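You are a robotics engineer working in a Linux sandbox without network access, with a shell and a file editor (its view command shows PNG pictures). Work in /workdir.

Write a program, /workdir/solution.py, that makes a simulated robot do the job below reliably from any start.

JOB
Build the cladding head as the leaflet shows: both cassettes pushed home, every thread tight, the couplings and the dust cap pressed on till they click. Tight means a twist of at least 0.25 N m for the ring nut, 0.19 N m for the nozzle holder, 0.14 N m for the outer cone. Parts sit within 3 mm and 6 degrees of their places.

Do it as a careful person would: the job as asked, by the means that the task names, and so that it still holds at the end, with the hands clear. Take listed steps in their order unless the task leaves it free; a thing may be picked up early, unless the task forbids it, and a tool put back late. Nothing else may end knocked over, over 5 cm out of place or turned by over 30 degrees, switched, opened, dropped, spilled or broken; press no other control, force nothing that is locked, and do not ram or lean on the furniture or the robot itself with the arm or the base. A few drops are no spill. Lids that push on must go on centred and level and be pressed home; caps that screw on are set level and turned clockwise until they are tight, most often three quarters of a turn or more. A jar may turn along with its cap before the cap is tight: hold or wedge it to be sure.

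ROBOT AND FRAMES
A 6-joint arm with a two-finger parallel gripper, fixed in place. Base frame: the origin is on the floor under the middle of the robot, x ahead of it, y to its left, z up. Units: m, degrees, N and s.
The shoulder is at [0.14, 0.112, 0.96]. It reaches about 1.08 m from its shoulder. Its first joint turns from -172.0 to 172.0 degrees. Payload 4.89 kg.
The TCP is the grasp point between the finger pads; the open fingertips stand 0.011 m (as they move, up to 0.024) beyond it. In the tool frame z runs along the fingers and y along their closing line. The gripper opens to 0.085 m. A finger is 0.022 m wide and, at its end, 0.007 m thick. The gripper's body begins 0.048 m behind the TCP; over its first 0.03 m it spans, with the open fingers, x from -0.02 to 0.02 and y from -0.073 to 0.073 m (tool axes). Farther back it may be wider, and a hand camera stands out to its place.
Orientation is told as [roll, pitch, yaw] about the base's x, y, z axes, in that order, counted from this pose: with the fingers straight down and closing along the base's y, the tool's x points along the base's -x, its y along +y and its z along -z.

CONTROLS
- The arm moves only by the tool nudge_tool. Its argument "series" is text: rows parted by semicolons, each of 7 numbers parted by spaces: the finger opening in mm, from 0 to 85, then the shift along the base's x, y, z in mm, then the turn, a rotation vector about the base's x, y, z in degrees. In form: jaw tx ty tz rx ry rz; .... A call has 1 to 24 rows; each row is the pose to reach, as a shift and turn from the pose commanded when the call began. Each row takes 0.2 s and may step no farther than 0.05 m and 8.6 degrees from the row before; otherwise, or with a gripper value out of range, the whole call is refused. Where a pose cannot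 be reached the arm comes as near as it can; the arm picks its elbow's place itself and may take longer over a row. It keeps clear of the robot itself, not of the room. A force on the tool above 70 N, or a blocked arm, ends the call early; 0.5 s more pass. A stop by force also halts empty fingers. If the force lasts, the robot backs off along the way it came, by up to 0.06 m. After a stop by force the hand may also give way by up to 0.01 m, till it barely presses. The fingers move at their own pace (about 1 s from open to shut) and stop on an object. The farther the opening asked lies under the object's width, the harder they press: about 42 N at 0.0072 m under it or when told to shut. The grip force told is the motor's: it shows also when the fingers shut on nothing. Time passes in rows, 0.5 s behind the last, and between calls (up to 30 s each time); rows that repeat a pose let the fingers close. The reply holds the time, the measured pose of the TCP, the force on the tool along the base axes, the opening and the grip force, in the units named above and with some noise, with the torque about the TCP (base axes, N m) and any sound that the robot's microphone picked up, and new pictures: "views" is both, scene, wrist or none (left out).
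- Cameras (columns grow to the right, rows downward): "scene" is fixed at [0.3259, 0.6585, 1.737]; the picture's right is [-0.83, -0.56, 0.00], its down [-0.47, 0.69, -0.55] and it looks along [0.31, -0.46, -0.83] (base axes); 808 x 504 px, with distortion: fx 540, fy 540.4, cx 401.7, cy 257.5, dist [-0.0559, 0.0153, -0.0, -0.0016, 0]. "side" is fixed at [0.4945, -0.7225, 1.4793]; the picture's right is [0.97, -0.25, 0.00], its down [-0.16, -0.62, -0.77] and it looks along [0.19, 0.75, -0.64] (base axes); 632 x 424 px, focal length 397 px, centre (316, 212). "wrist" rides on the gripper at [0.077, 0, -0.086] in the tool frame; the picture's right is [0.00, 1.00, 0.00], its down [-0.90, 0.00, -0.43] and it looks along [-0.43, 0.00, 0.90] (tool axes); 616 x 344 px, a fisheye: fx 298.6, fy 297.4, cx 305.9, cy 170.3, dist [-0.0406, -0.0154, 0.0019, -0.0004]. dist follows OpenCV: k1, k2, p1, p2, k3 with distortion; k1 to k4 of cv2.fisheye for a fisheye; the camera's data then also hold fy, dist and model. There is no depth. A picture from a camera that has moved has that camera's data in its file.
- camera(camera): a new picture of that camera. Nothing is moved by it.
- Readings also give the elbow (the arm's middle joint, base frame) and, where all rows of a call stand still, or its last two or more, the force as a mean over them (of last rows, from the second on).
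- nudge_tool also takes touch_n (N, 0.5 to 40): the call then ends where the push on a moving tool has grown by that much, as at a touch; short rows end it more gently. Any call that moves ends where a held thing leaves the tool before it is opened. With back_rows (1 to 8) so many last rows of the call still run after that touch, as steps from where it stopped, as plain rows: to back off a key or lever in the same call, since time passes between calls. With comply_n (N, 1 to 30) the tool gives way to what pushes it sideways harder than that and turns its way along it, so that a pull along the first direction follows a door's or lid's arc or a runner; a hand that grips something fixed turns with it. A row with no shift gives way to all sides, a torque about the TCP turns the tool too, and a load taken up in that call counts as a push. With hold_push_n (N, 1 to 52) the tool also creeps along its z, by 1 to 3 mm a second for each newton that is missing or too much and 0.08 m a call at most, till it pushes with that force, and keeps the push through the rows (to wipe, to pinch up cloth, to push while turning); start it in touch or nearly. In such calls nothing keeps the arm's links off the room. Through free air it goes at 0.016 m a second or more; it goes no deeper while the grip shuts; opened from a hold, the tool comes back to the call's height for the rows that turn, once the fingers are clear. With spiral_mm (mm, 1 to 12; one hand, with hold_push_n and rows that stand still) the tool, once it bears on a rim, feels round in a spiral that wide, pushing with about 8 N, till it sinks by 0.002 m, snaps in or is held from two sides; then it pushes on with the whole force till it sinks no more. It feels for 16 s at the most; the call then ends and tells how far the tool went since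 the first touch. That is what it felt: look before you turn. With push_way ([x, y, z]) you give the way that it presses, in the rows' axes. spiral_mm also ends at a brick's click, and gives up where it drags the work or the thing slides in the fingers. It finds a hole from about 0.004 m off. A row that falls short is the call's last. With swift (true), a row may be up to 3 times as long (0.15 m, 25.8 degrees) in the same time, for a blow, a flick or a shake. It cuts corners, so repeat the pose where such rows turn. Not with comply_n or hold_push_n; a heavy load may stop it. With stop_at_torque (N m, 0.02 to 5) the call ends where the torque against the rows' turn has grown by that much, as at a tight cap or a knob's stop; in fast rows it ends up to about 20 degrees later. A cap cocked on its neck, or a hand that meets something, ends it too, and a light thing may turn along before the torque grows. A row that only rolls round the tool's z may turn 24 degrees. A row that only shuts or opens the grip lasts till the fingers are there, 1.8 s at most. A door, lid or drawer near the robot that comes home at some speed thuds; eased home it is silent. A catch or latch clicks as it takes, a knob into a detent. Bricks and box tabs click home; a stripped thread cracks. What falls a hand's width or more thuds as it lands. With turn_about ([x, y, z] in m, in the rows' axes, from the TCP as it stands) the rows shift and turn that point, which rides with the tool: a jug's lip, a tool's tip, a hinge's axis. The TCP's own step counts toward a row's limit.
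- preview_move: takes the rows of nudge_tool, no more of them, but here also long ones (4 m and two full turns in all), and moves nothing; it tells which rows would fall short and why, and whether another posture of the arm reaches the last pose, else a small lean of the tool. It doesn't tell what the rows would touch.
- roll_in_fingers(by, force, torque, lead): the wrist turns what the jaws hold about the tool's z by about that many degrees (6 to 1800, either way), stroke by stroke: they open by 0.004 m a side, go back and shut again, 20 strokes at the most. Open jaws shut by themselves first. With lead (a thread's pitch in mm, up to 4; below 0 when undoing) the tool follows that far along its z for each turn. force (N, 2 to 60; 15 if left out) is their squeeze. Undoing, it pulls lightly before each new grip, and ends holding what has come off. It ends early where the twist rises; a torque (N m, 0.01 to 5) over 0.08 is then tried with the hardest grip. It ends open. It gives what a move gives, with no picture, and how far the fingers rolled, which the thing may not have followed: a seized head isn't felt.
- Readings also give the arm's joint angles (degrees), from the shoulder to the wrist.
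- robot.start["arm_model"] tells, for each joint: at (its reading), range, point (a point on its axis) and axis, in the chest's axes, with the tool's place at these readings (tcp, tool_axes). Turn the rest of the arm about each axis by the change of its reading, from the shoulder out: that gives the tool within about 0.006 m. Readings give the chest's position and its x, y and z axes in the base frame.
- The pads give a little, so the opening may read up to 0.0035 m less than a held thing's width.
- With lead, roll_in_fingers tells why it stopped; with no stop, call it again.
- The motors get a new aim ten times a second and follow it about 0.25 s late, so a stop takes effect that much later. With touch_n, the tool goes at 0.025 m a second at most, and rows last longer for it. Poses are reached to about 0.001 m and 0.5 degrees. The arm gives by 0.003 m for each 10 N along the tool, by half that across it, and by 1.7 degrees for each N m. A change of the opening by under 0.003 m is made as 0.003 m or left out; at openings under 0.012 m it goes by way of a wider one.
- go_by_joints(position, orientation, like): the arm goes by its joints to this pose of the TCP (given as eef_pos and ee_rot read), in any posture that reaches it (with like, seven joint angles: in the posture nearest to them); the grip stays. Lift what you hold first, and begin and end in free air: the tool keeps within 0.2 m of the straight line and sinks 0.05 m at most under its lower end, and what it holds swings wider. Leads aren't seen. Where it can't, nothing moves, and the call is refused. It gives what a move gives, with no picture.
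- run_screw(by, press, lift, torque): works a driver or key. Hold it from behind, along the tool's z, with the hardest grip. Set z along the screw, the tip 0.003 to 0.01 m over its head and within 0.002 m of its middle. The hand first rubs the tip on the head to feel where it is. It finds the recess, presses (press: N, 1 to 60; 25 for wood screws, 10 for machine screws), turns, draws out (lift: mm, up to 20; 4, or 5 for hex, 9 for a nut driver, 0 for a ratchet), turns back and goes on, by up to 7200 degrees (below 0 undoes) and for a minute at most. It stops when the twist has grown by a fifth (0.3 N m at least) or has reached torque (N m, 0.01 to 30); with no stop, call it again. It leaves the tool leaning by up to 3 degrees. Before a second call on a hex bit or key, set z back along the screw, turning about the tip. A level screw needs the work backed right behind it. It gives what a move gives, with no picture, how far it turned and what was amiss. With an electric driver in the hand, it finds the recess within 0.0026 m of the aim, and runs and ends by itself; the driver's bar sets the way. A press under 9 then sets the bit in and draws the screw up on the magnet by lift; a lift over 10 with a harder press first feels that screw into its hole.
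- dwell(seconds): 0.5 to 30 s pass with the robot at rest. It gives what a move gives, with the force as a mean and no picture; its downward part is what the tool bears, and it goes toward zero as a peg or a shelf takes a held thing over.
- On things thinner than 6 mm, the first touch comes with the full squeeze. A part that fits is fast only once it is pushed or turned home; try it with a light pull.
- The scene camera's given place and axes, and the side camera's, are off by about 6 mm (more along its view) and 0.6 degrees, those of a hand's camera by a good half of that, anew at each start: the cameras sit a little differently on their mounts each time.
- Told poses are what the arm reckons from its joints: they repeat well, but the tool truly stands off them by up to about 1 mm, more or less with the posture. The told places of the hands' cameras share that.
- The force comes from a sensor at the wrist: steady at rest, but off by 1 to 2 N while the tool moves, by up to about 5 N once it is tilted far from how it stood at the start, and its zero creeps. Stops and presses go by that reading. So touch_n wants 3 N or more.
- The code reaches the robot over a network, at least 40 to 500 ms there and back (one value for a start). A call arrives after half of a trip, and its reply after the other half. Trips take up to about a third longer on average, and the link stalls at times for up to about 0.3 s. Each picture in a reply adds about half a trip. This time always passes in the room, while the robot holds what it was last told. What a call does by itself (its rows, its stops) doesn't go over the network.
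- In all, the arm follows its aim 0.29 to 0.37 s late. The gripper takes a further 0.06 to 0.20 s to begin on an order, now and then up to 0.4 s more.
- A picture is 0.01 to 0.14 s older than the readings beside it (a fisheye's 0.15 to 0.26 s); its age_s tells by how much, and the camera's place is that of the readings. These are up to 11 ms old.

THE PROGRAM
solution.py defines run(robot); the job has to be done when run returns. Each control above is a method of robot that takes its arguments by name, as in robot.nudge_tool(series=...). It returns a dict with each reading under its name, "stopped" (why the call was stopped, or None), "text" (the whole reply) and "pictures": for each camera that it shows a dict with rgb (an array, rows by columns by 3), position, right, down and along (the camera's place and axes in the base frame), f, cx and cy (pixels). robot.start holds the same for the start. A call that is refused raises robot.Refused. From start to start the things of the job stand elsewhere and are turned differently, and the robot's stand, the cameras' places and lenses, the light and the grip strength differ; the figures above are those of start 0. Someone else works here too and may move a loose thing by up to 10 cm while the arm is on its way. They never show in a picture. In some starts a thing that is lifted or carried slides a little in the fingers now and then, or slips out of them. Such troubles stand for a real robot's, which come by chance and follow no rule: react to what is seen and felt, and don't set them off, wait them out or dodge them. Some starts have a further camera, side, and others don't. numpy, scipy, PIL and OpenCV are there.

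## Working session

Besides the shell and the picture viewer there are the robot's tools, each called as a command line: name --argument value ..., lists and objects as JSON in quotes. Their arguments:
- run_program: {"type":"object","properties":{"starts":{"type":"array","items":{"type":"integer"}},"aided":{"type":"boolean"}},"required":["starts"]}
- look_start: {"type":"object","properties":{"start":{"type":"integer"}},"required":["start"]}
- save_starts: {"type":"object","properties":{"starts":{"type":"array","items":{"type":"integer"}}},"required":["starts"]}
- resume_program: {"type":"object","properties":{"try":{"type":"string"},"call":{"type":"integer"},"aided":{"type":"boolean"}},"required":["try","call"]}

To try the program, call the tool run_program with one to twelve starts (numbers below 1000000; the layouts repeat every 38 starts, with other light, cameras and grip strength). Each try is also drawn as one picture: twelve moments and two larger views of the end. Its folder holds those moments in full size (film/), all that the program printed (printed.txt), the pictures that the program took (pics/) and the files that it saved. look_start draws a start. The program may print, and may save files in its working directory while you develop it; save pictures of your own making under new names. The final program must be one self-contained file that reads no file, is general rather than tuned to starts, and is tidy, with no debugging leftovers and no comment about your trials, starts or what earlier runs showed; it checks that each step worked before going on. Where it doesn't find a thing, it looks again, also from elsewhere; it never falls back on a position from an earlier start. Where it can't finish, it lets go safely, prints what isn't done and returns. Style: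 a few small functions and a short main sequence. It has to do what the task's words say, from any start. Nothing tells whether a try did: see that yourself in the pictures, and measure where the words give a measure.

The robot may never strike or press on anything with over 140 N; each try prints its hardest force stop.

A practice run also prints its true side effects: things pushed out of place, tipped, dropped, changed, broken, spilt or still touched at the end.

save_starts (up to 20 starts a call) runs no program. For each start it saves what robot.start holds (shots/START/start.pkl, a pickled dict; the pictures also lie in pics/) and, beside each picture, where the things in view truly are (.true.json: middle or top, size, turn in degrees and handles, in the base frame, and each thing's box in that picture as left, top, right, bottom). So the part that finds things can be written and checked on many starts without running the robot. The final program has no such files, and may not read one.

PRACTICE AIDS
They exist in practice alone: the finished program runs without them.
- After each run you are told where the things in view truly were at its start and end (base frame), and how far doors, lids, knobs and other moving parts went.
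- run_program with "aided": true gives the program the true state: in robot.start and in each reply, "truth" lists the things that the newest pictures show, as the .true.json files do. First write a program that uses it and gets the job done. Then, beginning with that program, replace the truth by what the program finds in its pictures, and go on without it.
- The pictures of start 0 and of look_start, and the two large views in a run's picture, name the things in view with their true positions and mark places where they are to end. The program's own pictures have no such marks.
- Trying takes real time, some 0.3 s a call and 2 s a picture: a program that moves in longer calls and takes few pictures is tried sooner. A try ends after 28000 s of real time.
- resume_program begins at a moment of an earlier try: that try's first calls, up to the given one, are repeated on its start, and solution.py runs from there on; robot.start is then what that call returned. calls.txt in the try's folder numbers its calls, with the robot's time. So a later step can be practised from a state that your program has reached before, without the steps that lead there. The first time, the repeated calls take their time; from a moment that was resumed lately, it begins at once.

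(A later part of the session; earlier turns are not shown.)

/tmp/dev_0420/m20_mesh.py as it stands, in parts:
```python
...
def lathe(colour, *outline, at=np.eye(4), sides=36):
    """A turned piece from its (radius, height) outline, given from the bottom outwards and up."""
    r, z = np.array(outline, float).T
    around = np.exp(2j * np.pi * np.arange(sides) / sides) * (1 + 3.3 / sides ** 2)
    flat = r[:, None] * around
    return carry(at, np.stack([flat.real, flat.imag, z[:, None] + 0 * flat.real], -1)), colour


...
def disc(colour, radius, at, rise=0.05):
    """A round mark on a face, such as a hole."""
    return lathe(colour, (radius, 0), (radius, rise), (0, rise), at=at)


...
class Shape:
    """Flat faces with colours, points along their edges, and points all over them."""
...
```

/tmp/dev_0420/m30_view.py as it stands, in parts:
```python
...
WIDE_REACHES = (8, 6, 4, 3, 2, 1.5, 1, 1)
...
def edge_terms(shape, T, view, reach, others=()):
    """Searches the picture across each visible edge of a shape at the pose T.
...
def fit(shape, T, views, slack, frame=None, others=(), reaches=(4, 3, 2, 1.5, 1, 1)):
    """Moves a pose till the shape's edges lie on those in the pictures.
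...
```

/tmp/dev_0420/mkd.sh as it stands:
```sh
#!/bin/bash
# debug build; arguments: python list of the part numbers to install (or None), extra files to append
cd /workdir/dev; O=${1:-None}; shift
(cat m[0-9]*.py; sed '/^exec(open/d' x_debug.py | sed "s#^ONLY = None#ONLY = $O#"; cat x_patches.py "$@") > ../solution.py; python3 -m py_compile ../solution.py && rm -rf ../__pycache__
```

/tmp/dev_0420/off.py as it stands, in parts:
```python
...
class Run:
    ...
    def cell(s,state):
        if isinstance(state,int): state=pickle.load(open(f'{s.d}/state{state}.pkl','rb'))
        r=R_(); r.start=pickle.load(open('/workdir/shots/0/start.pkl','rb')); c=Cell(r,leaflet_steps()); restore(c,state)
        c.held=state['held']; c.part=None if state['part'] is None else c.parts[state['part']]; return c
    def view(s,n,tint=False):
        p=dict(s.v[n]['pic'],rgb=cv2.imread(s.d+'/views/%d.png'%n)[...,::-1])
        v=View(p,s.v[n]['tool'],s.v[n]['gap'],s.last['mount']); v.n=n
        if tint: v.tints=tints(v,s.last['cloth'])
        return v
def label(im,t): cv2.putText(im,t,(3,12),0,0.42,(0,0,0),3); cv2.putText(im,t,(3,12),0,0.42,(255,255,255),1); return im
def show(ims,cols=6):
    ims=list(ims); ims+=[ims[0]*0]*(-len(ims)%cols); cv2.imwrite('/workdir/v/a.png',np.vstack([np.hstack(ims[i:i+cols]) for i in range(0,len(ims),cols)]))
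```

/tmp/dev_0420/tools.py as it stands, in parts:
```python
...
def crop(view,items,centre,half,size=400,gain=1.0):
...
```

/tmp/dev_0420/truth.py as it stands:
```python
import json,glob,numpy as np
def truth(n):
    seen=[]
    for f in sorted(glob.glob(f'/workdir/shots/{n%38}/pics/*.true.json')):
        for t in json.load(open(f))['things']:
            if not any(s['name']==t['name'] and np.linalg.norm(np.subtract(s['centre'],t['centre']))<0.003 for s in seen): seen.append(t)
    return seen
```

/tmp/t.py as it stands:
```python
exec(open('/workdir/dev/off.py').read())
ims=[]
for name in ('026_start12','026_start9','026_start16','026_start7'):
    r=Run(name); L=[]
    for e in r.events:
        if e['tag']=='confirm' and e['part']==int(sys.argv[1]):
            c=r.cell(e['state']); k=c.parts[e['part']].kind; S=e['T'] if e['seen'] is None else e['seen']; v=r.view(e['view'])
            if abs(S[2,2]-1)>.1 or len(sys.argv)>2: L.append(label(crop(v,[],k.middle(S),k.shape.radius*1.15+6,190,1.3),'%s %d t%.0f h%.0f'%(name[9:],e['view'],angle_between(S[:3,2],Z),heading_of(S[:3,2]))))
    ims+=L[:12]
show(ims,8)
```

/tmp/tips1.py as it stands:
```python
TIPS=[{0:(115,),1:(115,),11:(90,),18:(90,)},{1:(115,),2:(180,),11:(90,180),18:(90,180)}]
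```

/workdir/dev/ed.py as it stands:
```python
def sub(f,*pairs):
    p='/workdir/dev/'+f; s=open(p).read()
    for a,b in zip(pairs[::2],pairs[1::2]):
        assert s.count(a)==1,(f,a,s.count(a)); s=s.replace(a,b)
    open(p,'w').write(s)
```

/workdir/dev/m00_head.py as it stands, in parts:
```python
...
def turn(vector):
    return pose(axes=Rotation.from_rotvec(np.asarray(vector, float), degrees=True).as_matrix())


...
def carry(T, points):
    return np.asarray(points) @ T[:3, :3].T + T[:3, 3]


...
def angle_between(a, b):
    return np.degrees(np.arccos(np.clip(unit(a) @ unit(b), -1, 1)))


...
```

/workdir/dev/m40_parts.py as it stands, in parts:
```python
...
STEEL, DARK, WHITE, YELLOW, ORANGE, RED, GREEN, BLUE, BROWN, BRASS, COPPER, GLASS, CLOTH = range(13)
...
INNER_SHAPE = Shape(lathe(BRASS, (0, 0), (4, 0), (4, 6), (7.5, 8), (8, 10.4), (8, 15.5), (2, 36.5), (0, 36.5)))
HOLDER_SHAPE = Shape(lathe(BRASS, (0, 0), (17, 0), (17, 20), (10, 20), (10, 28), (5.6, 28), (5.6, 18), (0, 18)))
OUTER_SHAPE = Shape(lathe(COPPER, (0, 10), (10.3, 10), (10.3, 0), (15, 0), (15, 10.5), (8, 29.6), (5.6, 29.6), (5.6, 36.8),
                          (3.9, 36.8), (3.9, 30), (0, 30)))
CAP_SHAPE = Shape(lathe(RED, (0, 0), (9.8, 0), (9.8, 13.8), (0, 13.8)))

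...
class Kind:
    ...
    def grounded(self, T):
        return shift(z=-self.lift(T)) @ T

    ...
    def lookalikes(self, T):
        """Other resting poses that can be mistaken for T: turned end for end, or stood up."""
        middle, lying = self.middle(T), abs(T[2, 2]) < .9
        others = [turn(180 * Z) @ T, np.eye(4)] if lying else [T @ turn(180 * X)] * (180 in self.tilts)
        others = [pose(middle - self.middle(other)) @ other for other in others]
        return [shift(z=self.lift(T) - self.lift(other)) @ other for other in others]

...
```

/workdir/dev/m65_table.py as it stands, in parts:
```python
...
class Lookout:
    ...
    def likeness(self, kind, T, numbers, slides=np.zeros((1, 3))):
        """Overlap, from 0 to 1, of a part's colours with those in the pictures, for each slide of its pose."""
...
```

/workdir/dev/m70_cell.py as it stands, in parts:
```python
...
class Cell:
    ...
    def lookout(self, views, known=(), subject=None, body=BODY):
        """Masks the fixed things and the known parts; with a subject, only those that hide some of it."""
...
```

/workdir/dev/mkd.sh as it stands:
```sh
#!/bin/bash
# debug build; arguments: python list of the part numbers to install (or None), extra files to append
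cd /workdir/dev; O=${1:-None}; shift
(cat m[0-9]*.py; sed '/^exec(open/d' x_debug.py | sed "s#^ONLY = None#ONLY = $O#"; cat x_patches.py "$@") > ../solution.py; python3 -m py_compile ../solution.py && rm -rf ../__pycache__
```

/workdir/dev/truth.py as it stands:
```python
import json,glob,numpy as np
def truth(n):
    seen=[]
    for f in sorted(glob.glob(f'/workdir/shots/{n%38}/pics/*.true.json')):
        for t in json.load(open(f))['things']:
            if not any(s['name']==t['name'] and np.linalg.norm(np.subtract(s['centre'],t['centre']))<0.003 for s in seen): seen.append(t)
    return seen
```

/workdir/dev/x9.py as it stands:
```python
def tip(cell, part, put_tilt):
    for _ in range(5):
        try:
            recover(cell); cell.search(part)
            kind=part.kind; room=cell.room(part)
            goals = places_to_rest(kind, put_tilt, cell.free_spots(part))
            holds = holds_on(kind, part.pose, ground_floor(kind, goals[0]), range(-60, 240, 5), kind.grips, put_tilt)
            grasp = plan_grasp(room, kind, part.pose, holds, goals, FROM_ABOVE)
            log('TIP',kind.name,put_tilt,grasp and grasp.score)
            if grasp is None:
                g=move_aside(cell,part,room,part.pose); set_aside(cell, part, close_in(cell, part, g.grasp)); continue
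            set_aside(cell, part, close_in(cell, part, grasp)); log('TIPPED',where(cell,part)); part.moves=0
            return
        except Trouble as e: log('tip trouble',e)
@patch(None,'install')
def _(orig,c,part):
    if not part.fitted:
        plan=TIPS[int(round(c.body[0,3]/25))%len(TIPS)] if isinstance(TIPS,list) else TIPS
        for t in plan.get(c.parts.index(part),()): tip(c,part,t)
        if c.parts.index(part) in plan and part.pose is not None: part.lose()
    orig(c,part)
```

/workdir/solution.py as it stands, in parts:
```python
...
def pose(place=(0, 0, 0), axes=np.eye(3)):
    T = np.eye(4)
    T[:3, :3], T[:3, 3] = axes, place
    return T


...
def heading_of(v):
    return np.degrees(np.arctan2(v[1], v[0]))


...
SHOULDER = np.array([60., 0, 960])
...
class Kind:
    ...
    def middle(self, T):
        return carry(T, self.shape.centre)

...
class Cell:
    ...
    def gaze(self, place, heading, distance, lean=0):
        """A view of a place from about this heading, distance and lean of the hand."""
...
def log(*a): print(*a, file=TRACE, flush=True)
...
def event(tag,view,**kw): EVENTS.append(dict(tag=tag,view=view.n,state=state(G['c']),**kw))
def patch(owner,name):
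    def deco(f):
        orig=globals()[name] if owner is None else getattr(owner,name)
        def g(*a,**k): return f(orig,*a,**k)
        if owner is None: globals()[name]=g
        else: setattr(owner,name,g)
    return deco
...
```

View /workdir/v/a.png

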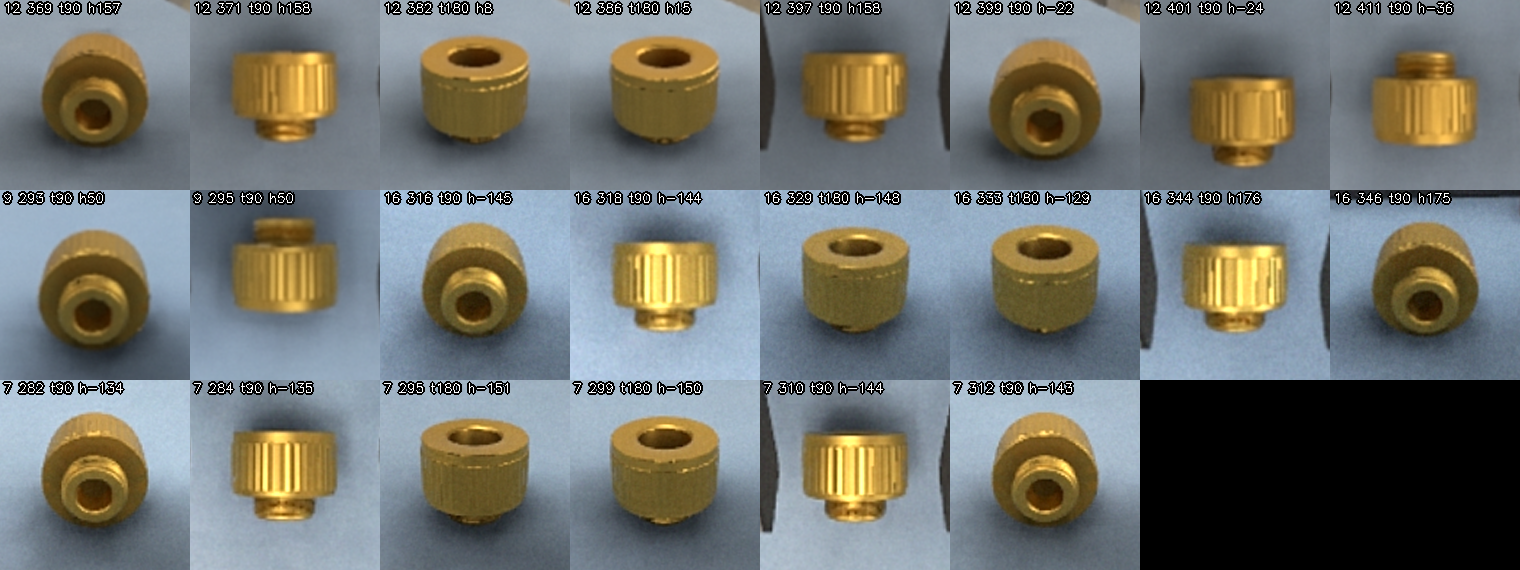

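```bash
cd /workdir; OMP_NUM_THREADS=1 python3 /tmp/t.py 18; cp v/a.png /tmp/a1.png;  OMP_NUM_THREADS=1 python3 /tmp/t.py 1; python3 -c "
import cv2,numpy as np
cv2.imwrite('/workdir/v/a.png',np.vstack([cv2.imread('/tmp/a1.png'),cv2.imread('/workdir/v/a.png')]))"; cat dev/m20_mesh.py dev/m30_view.py
```

```text
# ---------------------------------------------------------------- meshes

def lathe(colour, *outline, at=np.eye(4), sides=36):
    """A turned piece from its (radius, height) outline, given from the bottom outwards and up."""
    r, z = np.array(outline, float).T
    around = np.exp(2j * np.pi * np.arange(sides) / sides) * (1 + 3.3 / sides ** 2)
    flat = r[:, None] * around
    return carry(at, np.stack([flat.real, flat.imag, z[:, None] + 0 * flat.real], -1)), colour


def prism(colour, corners, low, high, at=np.eye(4)):
    """An upright piece over a convex anticlockwise polygon."""
    rim = np.array(corners, float)
    hub = 0 * rim + rim.mean(0)
    rings = [np.c_[ring, np.full(len(rim), z)] for ring, z in ((hub, low), (rim, low), (rim, high), (hub, high))]
    return carry(at, rings), colour


def block(colour, xs, ys, zs, at=np.eye(4)):
    (x0, x1), (y0, y1) = sorted(xs), sorted(ys)
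    return prism(colour, [(x0, y0), (x1, y0), (x1, y1), (x0, y1)], *sorted(zs), at)


def disc(colour, radius, at, rise=0.05):
    """A round mark on a face, such as a hole."""
    return lathe(colour, (radius, 0), (radius, rise), (0, rise), at=at)


def ring(colour, bore, radius, height):
    return lathe(colour, (bore, 0), (radius, 0), (radius, height), (bore, height), (bore, 0))


class Shape:
    """Flat faces with colours, points along their edges, and points all over them."""

    def __init__(self, *pieces, spacing=1.5):
        faces, colours, edges = [], [], []
        for grid, colour in pieces:
            beside = np.roll(grid, -1, 1)
            quads = np.stack([grid[:-1], beside[:-1], beside[1:], grid[1:]], 2)
            normals = face_normals(quads)
            rims = np.stack([grid[:-1], beside[:-1], normals, np.roll(normals, 1, 0)], 2)
            seams = np.stack([grid[:-1], grid[1:], normals, np.roll(normals, 1, 1)], 2)
            edges += [rims[0 if np.allclose(grid[0], grid[-1]) else 1:].reshape(-1, 4, 3), seams.reshape(-1, 4, 3)]
            faces.append(quads.reshape(-1, 4, 3))
            colours += [colour] * len(faces[-1])
        self.faces, self.colours = np.concatenate(faces), np.array(colours)
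        self.normals = face_normals(self.faces)
        self.sample_edges(np.concatenate(edges), spacing)
        self.skin = skin_points(self.faces, 2 * spacing)
        corners = self.faces.reshape(-1, 3)
        self.centre = (corners.min(0) + corners.max(0)) / 2
        self.radius = norm(corners - self.centre, axis=1).max()

    def sample_edges(self, edges, spacing):
        length = norm(edges[:, 1] - edges[:, 0], axis=1)
        fold = (edges[:, 2] * edges[:, 3]).sum(1)
        counts = np.where((length > 0.3) & (fold < 0.9999), np.ceil(length / spacing), 0).astype(int)
        which = np.repeat(np.arange(len(edges)), counts)
        share = (np.concatenate([np.arange(n) for n in counts]) + 0.5) / counts[which]
        along = (edges[:, 1] - edges[:, 0])[which]
        self.edge_points = edges[which, 0] + share[:, None] * along
        self.edge_steps = along / counts[which, None]
        self.edge_normals, self.edge_sharp = edges[which, 2:], fold[which] < 0.5

    def fronts(self, eye):
        return ((eye - self.faces[:, 0]) * self.normals).sum(1) > 0

    def hides(self, eye, points):
        """Which of the points lie behind this shape, seen from the eye (all in its own frame)."""
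        front = self.fronts(eye)
        quads, normals = self.faces[front] - eye, self.normals[front]
        rays = points - eye
        rays = (rays - 0.8 * unit(rays)).astype(np.float32)
        hit = rays @ normals.T.astype(np.float32) < (quads[:, 0] * normals).sum(1)
        for corner in range(4):
            hit &= rays @ np.cross(quads[:, corner - 1], quads[:, corner]).T.astype(np.float32) <= 0
        return hit.any(1)

    def outline(self, eye):
        """Numbers of the edge points that show from the eye."""
        facing = np.einsum("nk,njk->nj", unit(eye - self.edge_points), self.edge_normals)
        shown = np.flatnonzero((facing.prod(1) < 0) | (self.edge_sharp & (facing.min(1) > 0)))
        return shown[~self.hides(eye, self.edge_points[shown])]


def face_normals(quads):
    return unit(np.cross(quads[..., 2, :] - quads[..., 0, :], quads[..., 3, :] - quads[..., 1, :]))


def skin_points(faces, spacing):
    points = []
    for a, b, c, d in faces:
        u, v = (np.linspace(0, 1, int(max(norm(p - q), norm(r - s)) / spacing) + 2)[:, None]
                for p, q, r, s in ((a, b, c, d), (a, d, b, c)))
        points.append(((a + u * (b - a)) * (1 - v[:, None]) + (d + u * (c - d)) * v[:, None]).reshape(-1, 3))
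    points = np.concatenate(points)
    return points[np.unique(np.round(points / spacing * 1.3), axis=0, return_index=True)[1]]


# ---------------------------------------------------------------- pictures

NOMINAL_MOUNT = shift(77, 0, -86) @ turn(-25.5 * Y) @ turn(90 * Z)
WIDE_REACHES = (8, 6, 4, 3, 2, 1.5, 1, 1)


class View:
    """A picture of the hand's fisheye camera with the tool pose and the opening it was taken at."""

    def __init__(self, picture, tool, gap, mount):
        self.rgb = np.asarray(picture["rgb"], np.float32)
        self.focal = np.array([picture["f"], picture["fy"]])
        self.middle = np.array([picture["cx"], picture["cy"]])
        self.bend = np.r_[np.array(picture["dist"])[3::-1], 1]
        self.size = np.array(self.rgb.shape[1::-1])
        self.tool, self.hand = tool, (hand_shape(gap), tool)
        self.remount(mount)

    def remount(self, mount):
        self.pose = self.tool @ mount
        self.eye = self.pose[:3, 3]

    def project(self, points):
        local = (np.asarray(points) - self.eye) @ self.pose[:3, :3]
        off = np.hypot(local[..., 0], local[..., 1]) + 1e-9
        angle = np.minimum(np.arctan2(off, local[..., 2]), 1.5)
        return self.middle + self.focal * local[..., :2] * (angle * np.polyval(self.bend, angle ** 2) / off)[..., None]

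    def rays(self, pixels):
        flat = (np.asarray(pixels) - self.middle) / self.focal
        angle = off = norm(flat, axis=-1, keepdims=True) + 1e-9
        for _ in range(6):
            angle = off / np.polyval(self.bend, angle ** 2)
        return np.concatenate([flat / off * np.sin(angle), np.cos(angle)], -1) @ self.pose[:3, :3].T

    def on_level(self, pixels, height):
        rays = self.rays(pixels)
        return self.eye + rays * (height - self.eye[2]) / np.minimum(rays[..., 2:], -1e-3)

    def shows(self, pixels, border=4):
        inside = ((pixels > border) & (pixels < self.size - 1 - border)).all(-1)
        return inside & (norm(pixels - self.middle, axis=-1) < self.size[0] / 2 - 12 - border)


def sample(image, pixels, how=cv2.INTER_CUBIC):
    return cv2.remap(image, pixels.astype(np.float32), None, how, borderMode=cv2.BORDER_REPLICATE)


def edge_terms(shape, T, view, reach, others=()):
    """Searches the picture across each visible edge of a shape at the pose T.

    Gives, for each edge point: its place, the pixels that it moves across the edge for each
    millimetre, the pixels from it to the edge in the picture, its length and that edge's strength.
    """
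    shown = shape.outline(carry(inv(T), view.eye))
    points = carry(T, shape.edge_points[shown])
    keep = view.shows(view.project(points))
    for other, place in others:
        back = inv(place)
        keep[keep] = ~other.hides(carry(back, view.eye), carry(back, points[keep]))
    shown, points = shown[keep], points[keep]
    if not len(points):
        return np.zeros((0, 3)), np.zeros((0, 3)), *np.zeros((3, 0))
    pixels = view.project(points)
    slopes = np.stack([view.project(points + 0.05 * axis) - pixels for axis in (X, Y, Z)], -1) / 0.05
    along = np.einsum("njk,nk->nj", slopes, shape.edge_steps[shown] @ T[:3, :3].T)
    across = unit(along[:, ::-1] * (1, -1))
    offsets = np.arange(-np.ceil(2 * reach) - 2, np.ceil(2 * reach) + 2.1, 0.5)
    lines = pixels[:, None] + offsets[:, None] * across[:, None]
    profile = sum(sample(view.rgb, lines + s * unit(along)[:, None]) for s in (-0.8, 0.8)) / 2
    strength = 2 * norm(gaussian_filter1d(profile, 1.2, axis=1, order=1), axis=-1)
    peak = (strength[:, 1:-1] >= strength[:, :-2]) & (strength[:, 1:-1] >= strength[:, 2:])
    best = 1 + np.argmax(peak * np.sqrt(strength[:, 1:-1]) * np.exp(-0.5 * (offsets[1:-1] / reach) ** 2), axis=1)
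    before, top, after = (strength[np.arange(len(best)), best + k] for k in (-1, 0, 1))
    found = offsets[best] + 0.25 * np.clip((after - before) / (2 * top - before - after + 1e-6), -1, 1)
    return points, np.einsum("nj,njk->nk", across, slopes), found, norm(along, axis=1), top


def robust_step(rows, found, length, strength, reach, firmness, step):
    """The change of a step that best brings the edges to where they were found, ignoring strays."""
    trust, change = np.minimum(length, 4) / 4 * np.clip((strength - 3) / 20, 0, 1), 0 * step
    for width in (0.9, 0.63, 0.45):
        weighted = rows.T * trust / (1 + ((found - rows @ change) / (width * reach)) ** 2) ** 2
        change = np.linalg.solve(weighted @ rows + firmness, weighted @ found - firmness @ step)
    return change


def motion_rows(points, slopes, frame):
    """How far edge points move in the picture for a shift and a turn in the frame's axes."""
    axes = frame[:3, :3]
    return np.c_[slopes @ axes, np.radians(np.cross(points - frame[:3, 3], slopes) @ axes)]


def fit(shape, T, views, slack, frame=None, others=(), reaches=(4, 3, 2, 1.5, 1, 1)):
    """Moves a pose till the shape's edges lie on those in the pictures.

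    slack tells how far it is likely to be off along and about the axes of the frame.
    """
    frame = pose(carry(T, shape.centre)) if frame is None else frame
    firmness = np.diag(1 / np.maximum(slack, 1e-3) ** 2)
    inner, step = inv(frame) @ T, np.zeros(6)
    for reach in reaches:
        moved = nudged(frame, step)
        points, slopes, found, length, strength = map(np.concatenate, zip(
            *(edge_terms(shape, moved @ inner, view, reach, others) for view in views)))
        rows = motion_rows(points, slopes, pose(moved[:3, 3], frame[:3, :3]))
        step += robust_step(rows, found, length, strength, reach, firmness, step)
    return nudged(frame, step) @ inner


def edge_match(shape, T, view, others=()):
    """The share of a shape's visible edges that the picture bears out."""
    _, _, found, length, strength = edge_terms(shape, T, view, 1, others)
    return (length * (abs(found) < 0.9) * (strength > 6)).sum() / (length.sum() + 10)
```

View /workdir/v/a.png

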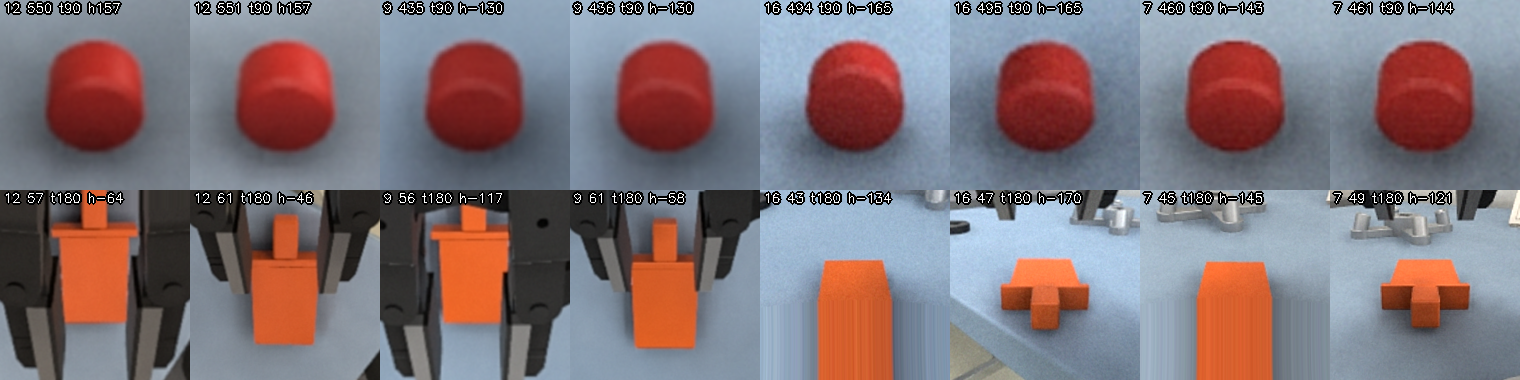

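```bash
cd /workdir/dev; cat > x10.py <<'E'
def around(c,part,tag):
    T=part.pose if part.pose is not None else pose(part.last_seen); m=part.kind.middle(T) if part.pose is not None else part.last_seen
    h0=heading_of(m-SHOULDER)
    for d,lean_,step in ((170,0,45),(170,30,60),(300,0,70)):
        for h in range(-135,136,step):
            try: v=c.gaze(m,h0+h,d,lean_); event('around',v,part=c.parts.index(part),T=T,what=tag)
            except Trouble as e: log('gaze',e)
@patch(None,'install')
def _(orig,c,part):
    if c.parts.index(part)!=11: return
    for i,tilts in ((18,(90,150)),(11,(90,180))):
        p=c.parts[i]; around(c,p,0)
        for t in tilts:
            tip(c,p,t); around(c,p,t)
E
./mkd.sh None x9.py /tmp/tips1.py x10.py; sed -i 's/^TIPS=.*/TIPS={}/' ../solution.py; grep "^== 11" ../runs/025_start{37,30,5}/trace.txt
```

```text
../runs/025_start37/trace.txt:== 11 nozzle holder call 245 t 812
../runs/025_start30/trace.txt:== 11 nozzle holder call 284 t 991
../runs/025_start5/trace.txt:== 11 nozzle holder call 246 t 804
```

resume_program --try "025_start37" --call 245

```text
start 37: the program ran to its end; ended at 1389 s after 170 calls; force stops 0; side effects: none; picture: runs/027_start37/film.png
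truly, at the start (base frame, m): lens cassette middle [0.727, 0.455, 0.747], turned 9.0 degrees; window cassette middle [0.841, 0.083, 0.747], turned -96.0 degrees; insulator ring middle [0.602, 0.538, 0.745], turned -173.0 degrees; cooling jacket middle [0.688, 0.61, 0.751], turned 106.0 degrees; spacer ring middle [0.718, 0.722, 0.745], turned -77.0 degrees; jet carrier middle [0.865, 0.458, 0.755], turned -180.0 degrees; gas diffuser middle [0.945, 0.563, 0.745], turned -25.0 degrees; inner cone middle [0.927, -0.003, 0.758], turned -47.0 degrees; powder jet middle [0.731, 0.217, 0.764], turned -42.0 degrees; powder jet middle [0.914, 0.242, 0.764], turned 10.0 degrees; powder jet middle [0.713, 0.107, 0.764], turned 131.0 degrees; powder jet middle [0.98, 0.054, 0.764], turned -142.0 degrees; blue coupling middle [0.929, 0.066, 0.748], turned -151.0 degrees; red coupling middle [0.97, -0.075, 0.748], turned -171.0 degrees; green coupling middle [0.977, -0.017, 0.748], turned 54.0 degrees; ring nut middle [0.639, 0.284, 0.747], turned -148.0 degrees
truly, at the end (base frame, m): lens cassette middle [0.802, 0.25, 0.765], turned -90.0 degrees; window cassette middle [0.802, 0.25, 0.789], turned -90.0 degrees; insulator ring middle [0.825, 0.25, 0.811], turned 127.0 degrees; cooling jacket middle [0.825, 0.25, 0.827], turned 91.0 degrees; spacer ring middle [0.825, 0.25, 0.843], turned -107.0 degrees; jet carrier middle [0.825, 0.25, 0.863], turned 180.0 degrees; gas diffuser middle [0.824, 0.25, 0.877], turned -19.0 degrees; inner cone middle [0.927, -0.003, 0.758], turned -47.0 degrees; powder jet middle [0.731, 0.217, 0.764], turned -42.0 degrees; powder jet middle [0.914, 0.242, 0.764], turned 10.0 degrees; powder jet middle [0.713, 0.107, 0.764], turned 131.0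 degrees; powder jet middle [0.98, 0.054, 0.764], turned -142.0 degrees; blue coupling middle [0.805, 0.312, 0.813], turned 72.0 degrees; red coupling middle [0.845, 0.312, 0.813], turned -175.0 degrees; green coupling middle [0.826, 0.188, 0.813], turned -59.0 degrees; ring nut middle [0.825, 0.25, 0.889], turned -169.0 degrees
The cladding head is built.
calls 415 clock 1389 real 210 cpu 22
```

```bash
cd /workdir; grep "TIP\|gaze" runs/027_start37/trace.txt; cat > /tmp/t.py <<'E'
exec(open('/workdir/dev/off.py').read())
r=Run('027_start37'); ims=[]
for e in r.events:
    if e['tag']=='around' and e['part']==int(sys.argv[1]) and e['what']:
        c=r.cell(e['state']); k=c.parts[e['part']].kind; S=e['T']; v=r.view(e['view'])
        ims.append(label(crop(v,[],k.middle(S),k.shape.radius*1.15+6,170,1.3),'%d t%.0f h%.0f'%(e['view'],angle_between(S[:3,2],Z),heading_of(S[:3,2]))))
show(ims,8)
E
OMP_NUM_THREADS=1 python3 /tmp/t.py 18
```

```text
TIP dust cap 90 -0.6697411003184212
TIPPED (662 -137 749.8 t90 h167)
TIP dust cap 150 0.7972575813450555
TIPPED None
TIP nozzle holder 90 0.23396404411226818
TIPPED (644 -263 757.0 t90 h-24)
TIP nozzle holder 180 -0.04531950059818458
TIPPED (636 -262 754.0 t0 h-24)
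```

View /workdir/v/a.png

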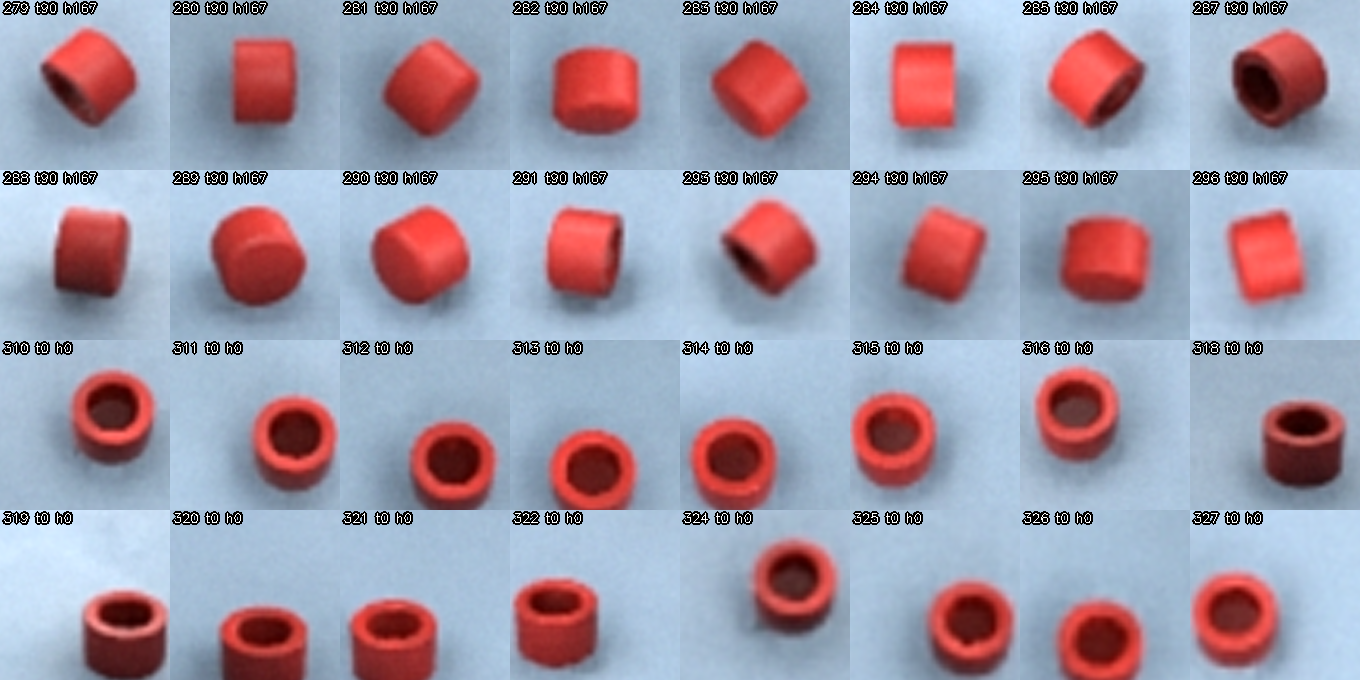

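```bash
cd /workdir/dev; cat > /tmp/e.py <<'E'
exec(open('/workdir/dev/ed.py').read())
sub('m40_parts.py','''HOLDER_SHAPE = Shape(lathe(BRASS, (0, 0), (17, 0), (17, 20), (10, 20), (10, 28), (5.6, 28), (5.6, 18), (0, 18)))''',
'''HOLDER_SHAPE = Shape(lathe(BRASS, (0, 14), (8.5, 14), (8.5, 0), (17, 0), (17, 20), (10, 20), (10, 28), (5.6, 28),
                           (5.6, 18), (0, 18)))''',
'''CAP_SHAPE = Shape(lathe(RED, (0, 0), (9.8, 0), (9.8, 13.8), (0, 13.8)))''',
'''CAP_SHAPE = Shape(lathe(RED, (0, 0), (9.8, 0), (9.8, 13.8), (0, 13.8)), disc(GLASS, 6.6, turn(180 * X)))''')
E
python3 /tmp/e.py; cat > /tmp/t.py <<'E'
exec(open('/workdir/dev/off.py').read())
r=Run('027_start37')
def gain(shape,T,view):
    _, _, found, length, strength = edge_terms(shape, T, view, 1, [view.hand])
    hit=(abs(found) < 0.9) * (strength > 6)
    return (length*hit).sum(),(length*~hit).sum()
for i,what in ((18,0),(18,90),(18,150),(11,0),(11,90),(11,180)):
    ev=[e for e in r.events if e['tag']=='around' and e['part']==i and e['what']==what]
    c=r.cell(ev[0]['state']); p=c.parts[i]; k=p.kind; T=ev[0]['T']; views=[r.view(e['view'],True) for e in ev]
    if what==150: T=k.grounded(pose(T[:3,3])@turn(180*X)); T=fit(k.shape,T,views,np.array([9,9,0,0,0,0]),reaches=(16,12,8,6,4,2,1))
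    if (i,what)==(11,90): T=k.lookalikes(T)[0]
    T=fit(k.shape,T,views,np.array([3,3,0,0,0,5]),reaches=WIDE_REACHES)
    print(k.name,what,k.middle(T))
    for v in views:
        lo=c.lookout([v],subject=carry(T,k.shape.skin[::9])); row=[]
        for g in [T,*k.lookalikes(T)]:
            s=fit(k.shape,g,[v],np.array([3,3,0,0,0,5*(abs(T[2,2])<.9)]),others=[v.hand],reaches=WIDE_REACHES)
            a,b=gain(k.shape,s,v); row.append((a/(a+b+10),lo.likeness(k,s,[0])[0],a,b))
        row=np.array(row); L=row[0,2]+row[0,3]
        print('  %d axis %3.0f'%(v.n,angle_between(v.eye-k.middle(T),T[:3,2])),'m %.2f l %.2f'%tuple(row[0,:2]),' | '.join('dm %+.2f dl %+.2f dg %+.2f'%(row[0,0]-x[0],row[0,1]-x[1],((row[0,2]-row[0,3])-(x[2]-x[3]))/L) for x in row[1:]))
E
OMP_NUM_THREADS=1 python3 /tmp/t.py
```

```text
dust cap 0 [ 810.3  -260.1   746.87]
  247 axis  26 m 0.70 l 0.83 dm +0.19 dl +0.15 dg +0.41
  248 axis  26 m 0.80 l 0.83 dm +0.23 dl +0.15 dg +0.42
  249 axis  26 m 0.87 l 0.84 dm +0.24 dl +0.15 dg +0.41
  250 axis  26 m 0.86 l 0.85 dm +0.24 dl +0.15 dg +0.41
  251 axis  26 m 0.89 l 0.85 dm +0.24 dl +0.15 dg +0.41
  252 axis  26 m 0.91 l 0.86 dm +0.25 dl +0.15 dg +0.41
  253 axis  26 m 0.87 l 0.85 dm +0.24 dl +0.15 dg +0.41
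  255 axis  56 m 0.67 l 0.72 dm +0.16 dl +0.08 dg +0.35
  256 axis  56 m 0.67 l 0.61 dm +0.17 dl +0.06 dg +0.36
  257 axis  56 m 0.67 l 0.78 dm +0.09 dl +0.08 dg +0.15
  258 axis  56 m 0.70 l 0.81 dm +0.07 dl +0.08 dg +0.07
  259 axis  56 m 0.67 l 0.81 dm +0.14 dl +0.06 dg +0.28
  261 axis  26 m 0.82 l 0.81 dm +0.21 dl +0.10 dg +0.39
  262 axis  26 m 0.88 l 0.81 dm +0.24 dl +0.10 dg +0.42
  263 axis  26 m 0.87 l 0.83 dm +0.23 dl +0.10 dg +0.38
  264 axis  26 m 0.89 l 0.84 dm +0.20 dl +0.10 dg +0.29
dust cap 90 [ 659.64 -137.13  749.82]
  279 axis 109 m 0.69 l 0.75 dm -0.15 dl +0.02 dg -0.16 | dm +0.37 dl +0.13 dg +0.72
  280 axis  90 m 0.88 l 0.84 dm +0.00 dl +0.00 dg +0.00 | dm +0.57 dl +0.24 dg +1.46
  281 axis  72 m 0.79 l 0.82 dm +0.09 dl +0.00 dg +0.07 | dm +0.46 dl +0.14 dg +1.02
  282 axis  64 m 0.72 l 0.81 dm +0.10 dl +0.05 dg +0.14 | dm +0.24 dl +0.03 dg +0.53
  283 axis  72 m 0.80 l 0.83 dm +0.14 dl -0.00 dg +0.19 | dm +0.46 dl +0.14 dg +1.02
  284 axis  91 m 0.89 l 0.86 dm +0.00 dl +0.00 dg +0.00 | dm +0.50 dl +0.22 dg +1.21
  285 axis 109 m 0.71 l 0.79 dm -0.14 dl +0.01 dg -0.14 | dm +0.35 dl +0.13 dg +0.69
  287 axis 126 m 0.69 l 0.64 dm +0.15 dl +0.06 dg +0.34 | dm +0.28 dl +0.09 dg +0.54
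  288 axis  78 m 0.74 l 0.74 dm +0.06 dl +0.00 dg +0.02 | dm +0.39 dl +0.11 dg +0.87
  289 axis  37 m 0.81 l 0.81 dm +0.22 dl +0.11 dg +0.40 | dm +0.40 dl +0.04 dg +0.84
  290 axis  55 m 0.76 l 0.82 dm +0.24 dl +0.08 dg +0.50 | dm +0.35 dl +0.10 dg +0.75
  291 axis 103 m 0.84 l 0.81 dm -0.02 dl -0.01 dg +0.13 | dm +0.48 dl +0.12 dg +0.97
  293 axis 108 m 0.76 l 0.72 dm -0.05 dl +0.02 dg +0.04 | dm +0.34 dl +0.11 dg +0.71
  294 axis  80 m 0.78 l 0.81 dm +0.05 dl +0.01 dg -0.04 | dm +0.43 dl +0.14 dg +1.00
  295 axis  64 m 0.70 l 0.79 dm +0.07 dl +0.01 dg +0.08 | dm +0.19 dl +0.03 dg +0.42
  296 axis  84 m 0.77 l 0.83 dm -0.03 dl -0.01 dg -0.24 | dm +0.48 dl +0.16 dg +1.12
dust cap 150 [ 650.82 -133.06  746.92]
  310 axis 152 m 0.90 l 0.71 dm +0.01 dl +0.07 dg +0.25
  311 axis 154 m 0.93 l 0.61 dm +0.04 dl +0.07 dg +0.30
  312 axis 156 m 0.91 l 0.60 dm +0.04 dl +0.06 dg +0.29
  313 axis 157 m 0.91 l 0.70 dm +0.01 dl +0.02 dg +0.26
  314 axis 156 m 0.86 l 0.68 dm +0.02 dl -0.06 dg +0.24
  315 axis 154 m 0.86 l 0.70 dm -0.03 dl -0.11 dg +0.17
  316 axis 153 m 0.88 l 0.69 dm -0.02 dl -0.04 dg +0.19
  318 axis 124 m 0.71 l 0.47 dm +0.07 dl +0.02 dg +0.22
  319 axis 125 m 0.75 l 0.54 dm +0.06 dl +0.01 dg +0.22
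  320 axis 126 m 0.77 l 0.61 dm +0.07 dl +0.01 dg +0.25
  321 axis 126 m 0.77 l 0.67 dm +0.08 dl -0.03 dg +0.26
  322 axis 124 m 0.75 l 0.67 dm +0.06 dl -0.03 dg +0.23
  324 axis 153 m 0.89 l 0.68 dm +0.04 dl +0.04 dg +0.28
  325 axis 155 m 0.88 l 0.63 dm +0.04 dl +0.04 dg +0.28
  326 axis 156 m 0.87 l 0.63 dm +0.02 dl +0.02 dg +0.25
  327 axis 155 m 0.84 l 0.73 dm +0.02 dl -0.02 dg +0.23
nozzle holder 0 [622.55 401.69 754.  ]
  329 axis  26 m 0.83 l 0.75 dm +0.41 dl +0.07 dg +0.80
  330 axis  26 m 0.76 l 0.77 dm +0.33 dl +0.07 dg +0.64
  331 axis  26 m 0.75 l 0.71 dm +0.29 dl +0.07 dg +0.58
  332 axis  26 m 0.72 l 0.70 dm +0.28 dl +0.06 dg +0.55
  333 axis  26 m 0.75 l 0.70 dm +0.37 dl +0.07 dg +0.71
  334 axis  27 m 0.75 l 0.79 dm +0.36 dl +0.07 dg +0.68
  335 axis  26 m 0.84 l 0.80 dm +0.38 dl +0.07 dg +0.75
  337 axis  56 m 0.89 l 0.80 dm +0.46 dl +0.05 dg +0.93
  338 axis  56 m 0.68 l 0.76 dm +0.22 dl +0.05 dg +0.44
  339 axis  56 m 0.75 l 0.75 dm +0.28 dl +0.06 dg +0.57
  340 axis  56 m 0.72 l 0.76 dm +0.35 dl +0.06 dg +0.70
  341 axis  26 m 0.84 l 0.80 dm +0.42 dl +0.07 dg +0.82
  343 axis  26 m 0.84 l 0.76 dm +0.26 dl +0.04 dg +0.57
  344 axis  26 m 0.81 l 0.73 dm +0.22 dl +0.04 dg +0.49
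  345 axis  26 m 0.75 l 0.69 dm +0.15 dl +0.04 dg +0.35
  346 axis  26 m 0.88 l 0.80 dm +0.31 dl +0.04 dg +0.67
nozzle holder 90 [ 641.49 -262.57  757.04]
  364 axis 109 m 0.28 l 0.52 dm -0.35 dl -0.11 dg -0.74 | dm -0.07 dl +0.06 dg -0.02
  365 axis  91 m 0.32 l 0.42 dm -0.37 dl -0.21 dg -0.77 | dm -0.09 dl -0.02 dg +0.01
  366 axis  72 m 0.39 l 0.64 dm -0.25 dl +0.08 dg -0.48 | dm +0.07 dl +0.06 dg +0.26
  367 axis  65 m 0.44 l 0.75 dm -0.28 dl +0.12 dg -0.52 | dm -0.01 dl +0.03 dg -0.00
  368 axis  73 m 0.39 l 0.52 dm -0.28 dl -0.04 dg -0.54 | dm -0.01 dl -0.13 dg +0.05
  369 axis  91 m 0.41 l 0.43 dm -0.32 dl -0.20 dg -0.67 | dm +0.07 dl -0.03 dg +0.49
  370 axis 109 m 0.36 l 0.52 dm -0.25 dl -0.11 dg -0.53 | dm +0.02 dl +0.11 dg +0.18
  372 axis 126 m 0.79 l 0.76 dm +0.17 dl +0.03 dg +0.32 | dm +0.46 dl +0.40 dg +0.99
  373 axis  77 m 0.84 l 0.80 dm +0.37 dl +0.12 dg +0.76 | dm +0.34 dl +0.21 dg +0.70
  374 axis  37 m 0.82 l 0.76 dm +0.07 dl +0.00 dg +0.26 | dm +0.46 dl +0.10 dg +0.90
  375 axis  55 m 0.77 l 0.80 dm +0.05 dl +0.03 dg +0.17 | dm +0.33 dl +0.25 dg +0.67
  376 axis 104 m 0.50 l 0.64 dm +0.13 dl -0.00 dg +0.30 | dm +0.04 dl +0.20 dg +0.09
  378 axis 108 m 0.84 l 0.79 dm +0.19 dl +0.12 dg +0.38 | dm +0.39 dl +0.10 dg +0.86
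  379 axis  79 m 0.75 l 0.79 dm +0.13 dl +0.20 dg +0.29 | dm +0.33 dl +0.11 dg +0.74
  380 axis  65 m 0.80 l 0.80 dm +0.11 dl +0.08 dg +0.27 | dm +0.28 dl -0.01 dg +0.57
  381 axis  84 m 0.54 l 0.44 dm -0.16 dl -0.16 dg -0.31 | dm +0.08 dl -0.26 dg +0.21
nozzle holder 180 [ 634.8  -261.45  754.  ]
  397 axis  27 m 0.83 l 0.76 dm +0.38 dl +0.07 dg +0.75
  398 axis  27 m 0.75 l 0.76 dm +0.29 dl +0.07 dg +0.58
  399 axis  26 m 0.80 l 0.75 dm +0.36 dl +0.07 dg +0.71
  400 axis  26 m 0.78 l 0.71 dm +0.37 dl +0.07 dg +0.72
  401 axis  26 m 0.77 l 0.70 dm +0.31 dl +0.06 dg +0.62
  402 axis  26 m 0.72 l 0.75 dm +0.21 dl +0.07 dg +0.44
  403 axis  26 m 0.80 l 0.78 dm +0.43 dl +0.07 dg +0.82
  405 axis  56 m 0.86 l 0.80 dm +0.44 dl +0.05 dg +0.88
  406 axis  56 m 0.88 l 0.80 dm +0.46 dl +0.05 dg +0.93
  407 axis  56 m 0.72 l 0.74 dm +0.27 dl +0.05 dg +0.55
  408 axis  56 m 0.69 l 0.75 dm +0.22 dl +0.05 dg +0.44
  409 axis  56 m 0.74 l 0.76 dm +0.24 dl +0.05 dg +0.50
  411 axis  26 m 0.85 l 0.78 dm +0.26 dl +0.04 dg +0.57
  412 axis  26 m 0.82 l 0.76 dm +0.23 dl +0.04 dg +0.51
  413 axis  26 m 0.82 l 0.73 dm +0.22 dl +0.04 dg +0.49
  414 axis  26 m 0.78 l 0.75 dm +0.15 dl +0.04 dg +0.36
```

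```bash
cd /workdir; cat > /tmp/t2.py <<'E'
exec(open('/workdir/dev/off.py').read())
r=Run('027_start37'); ims=[]
for e in r.events:
    if e['tag']=='around' and e['part']==11 and e['what']==90:
        c=r.cell(e['state']); k=c.parts[e['part']].kind; S=k.lookalikes(e['T'])[0]; v=r.view(e['view'])
        ims.append(label(crop(v,[(k.shape,S)],k.middle(S),k.shape.radius*1.15+12,190,1.3),'%d t%.0f h%.0f'%(e['view'],angle_between(S[:3,2],Z),heading_of(S[:3,2]))))
show(ims,8)
E
OMP_NUM_THREADS=1 python3 /tmp/t2.py
```

```text
(no output)
```

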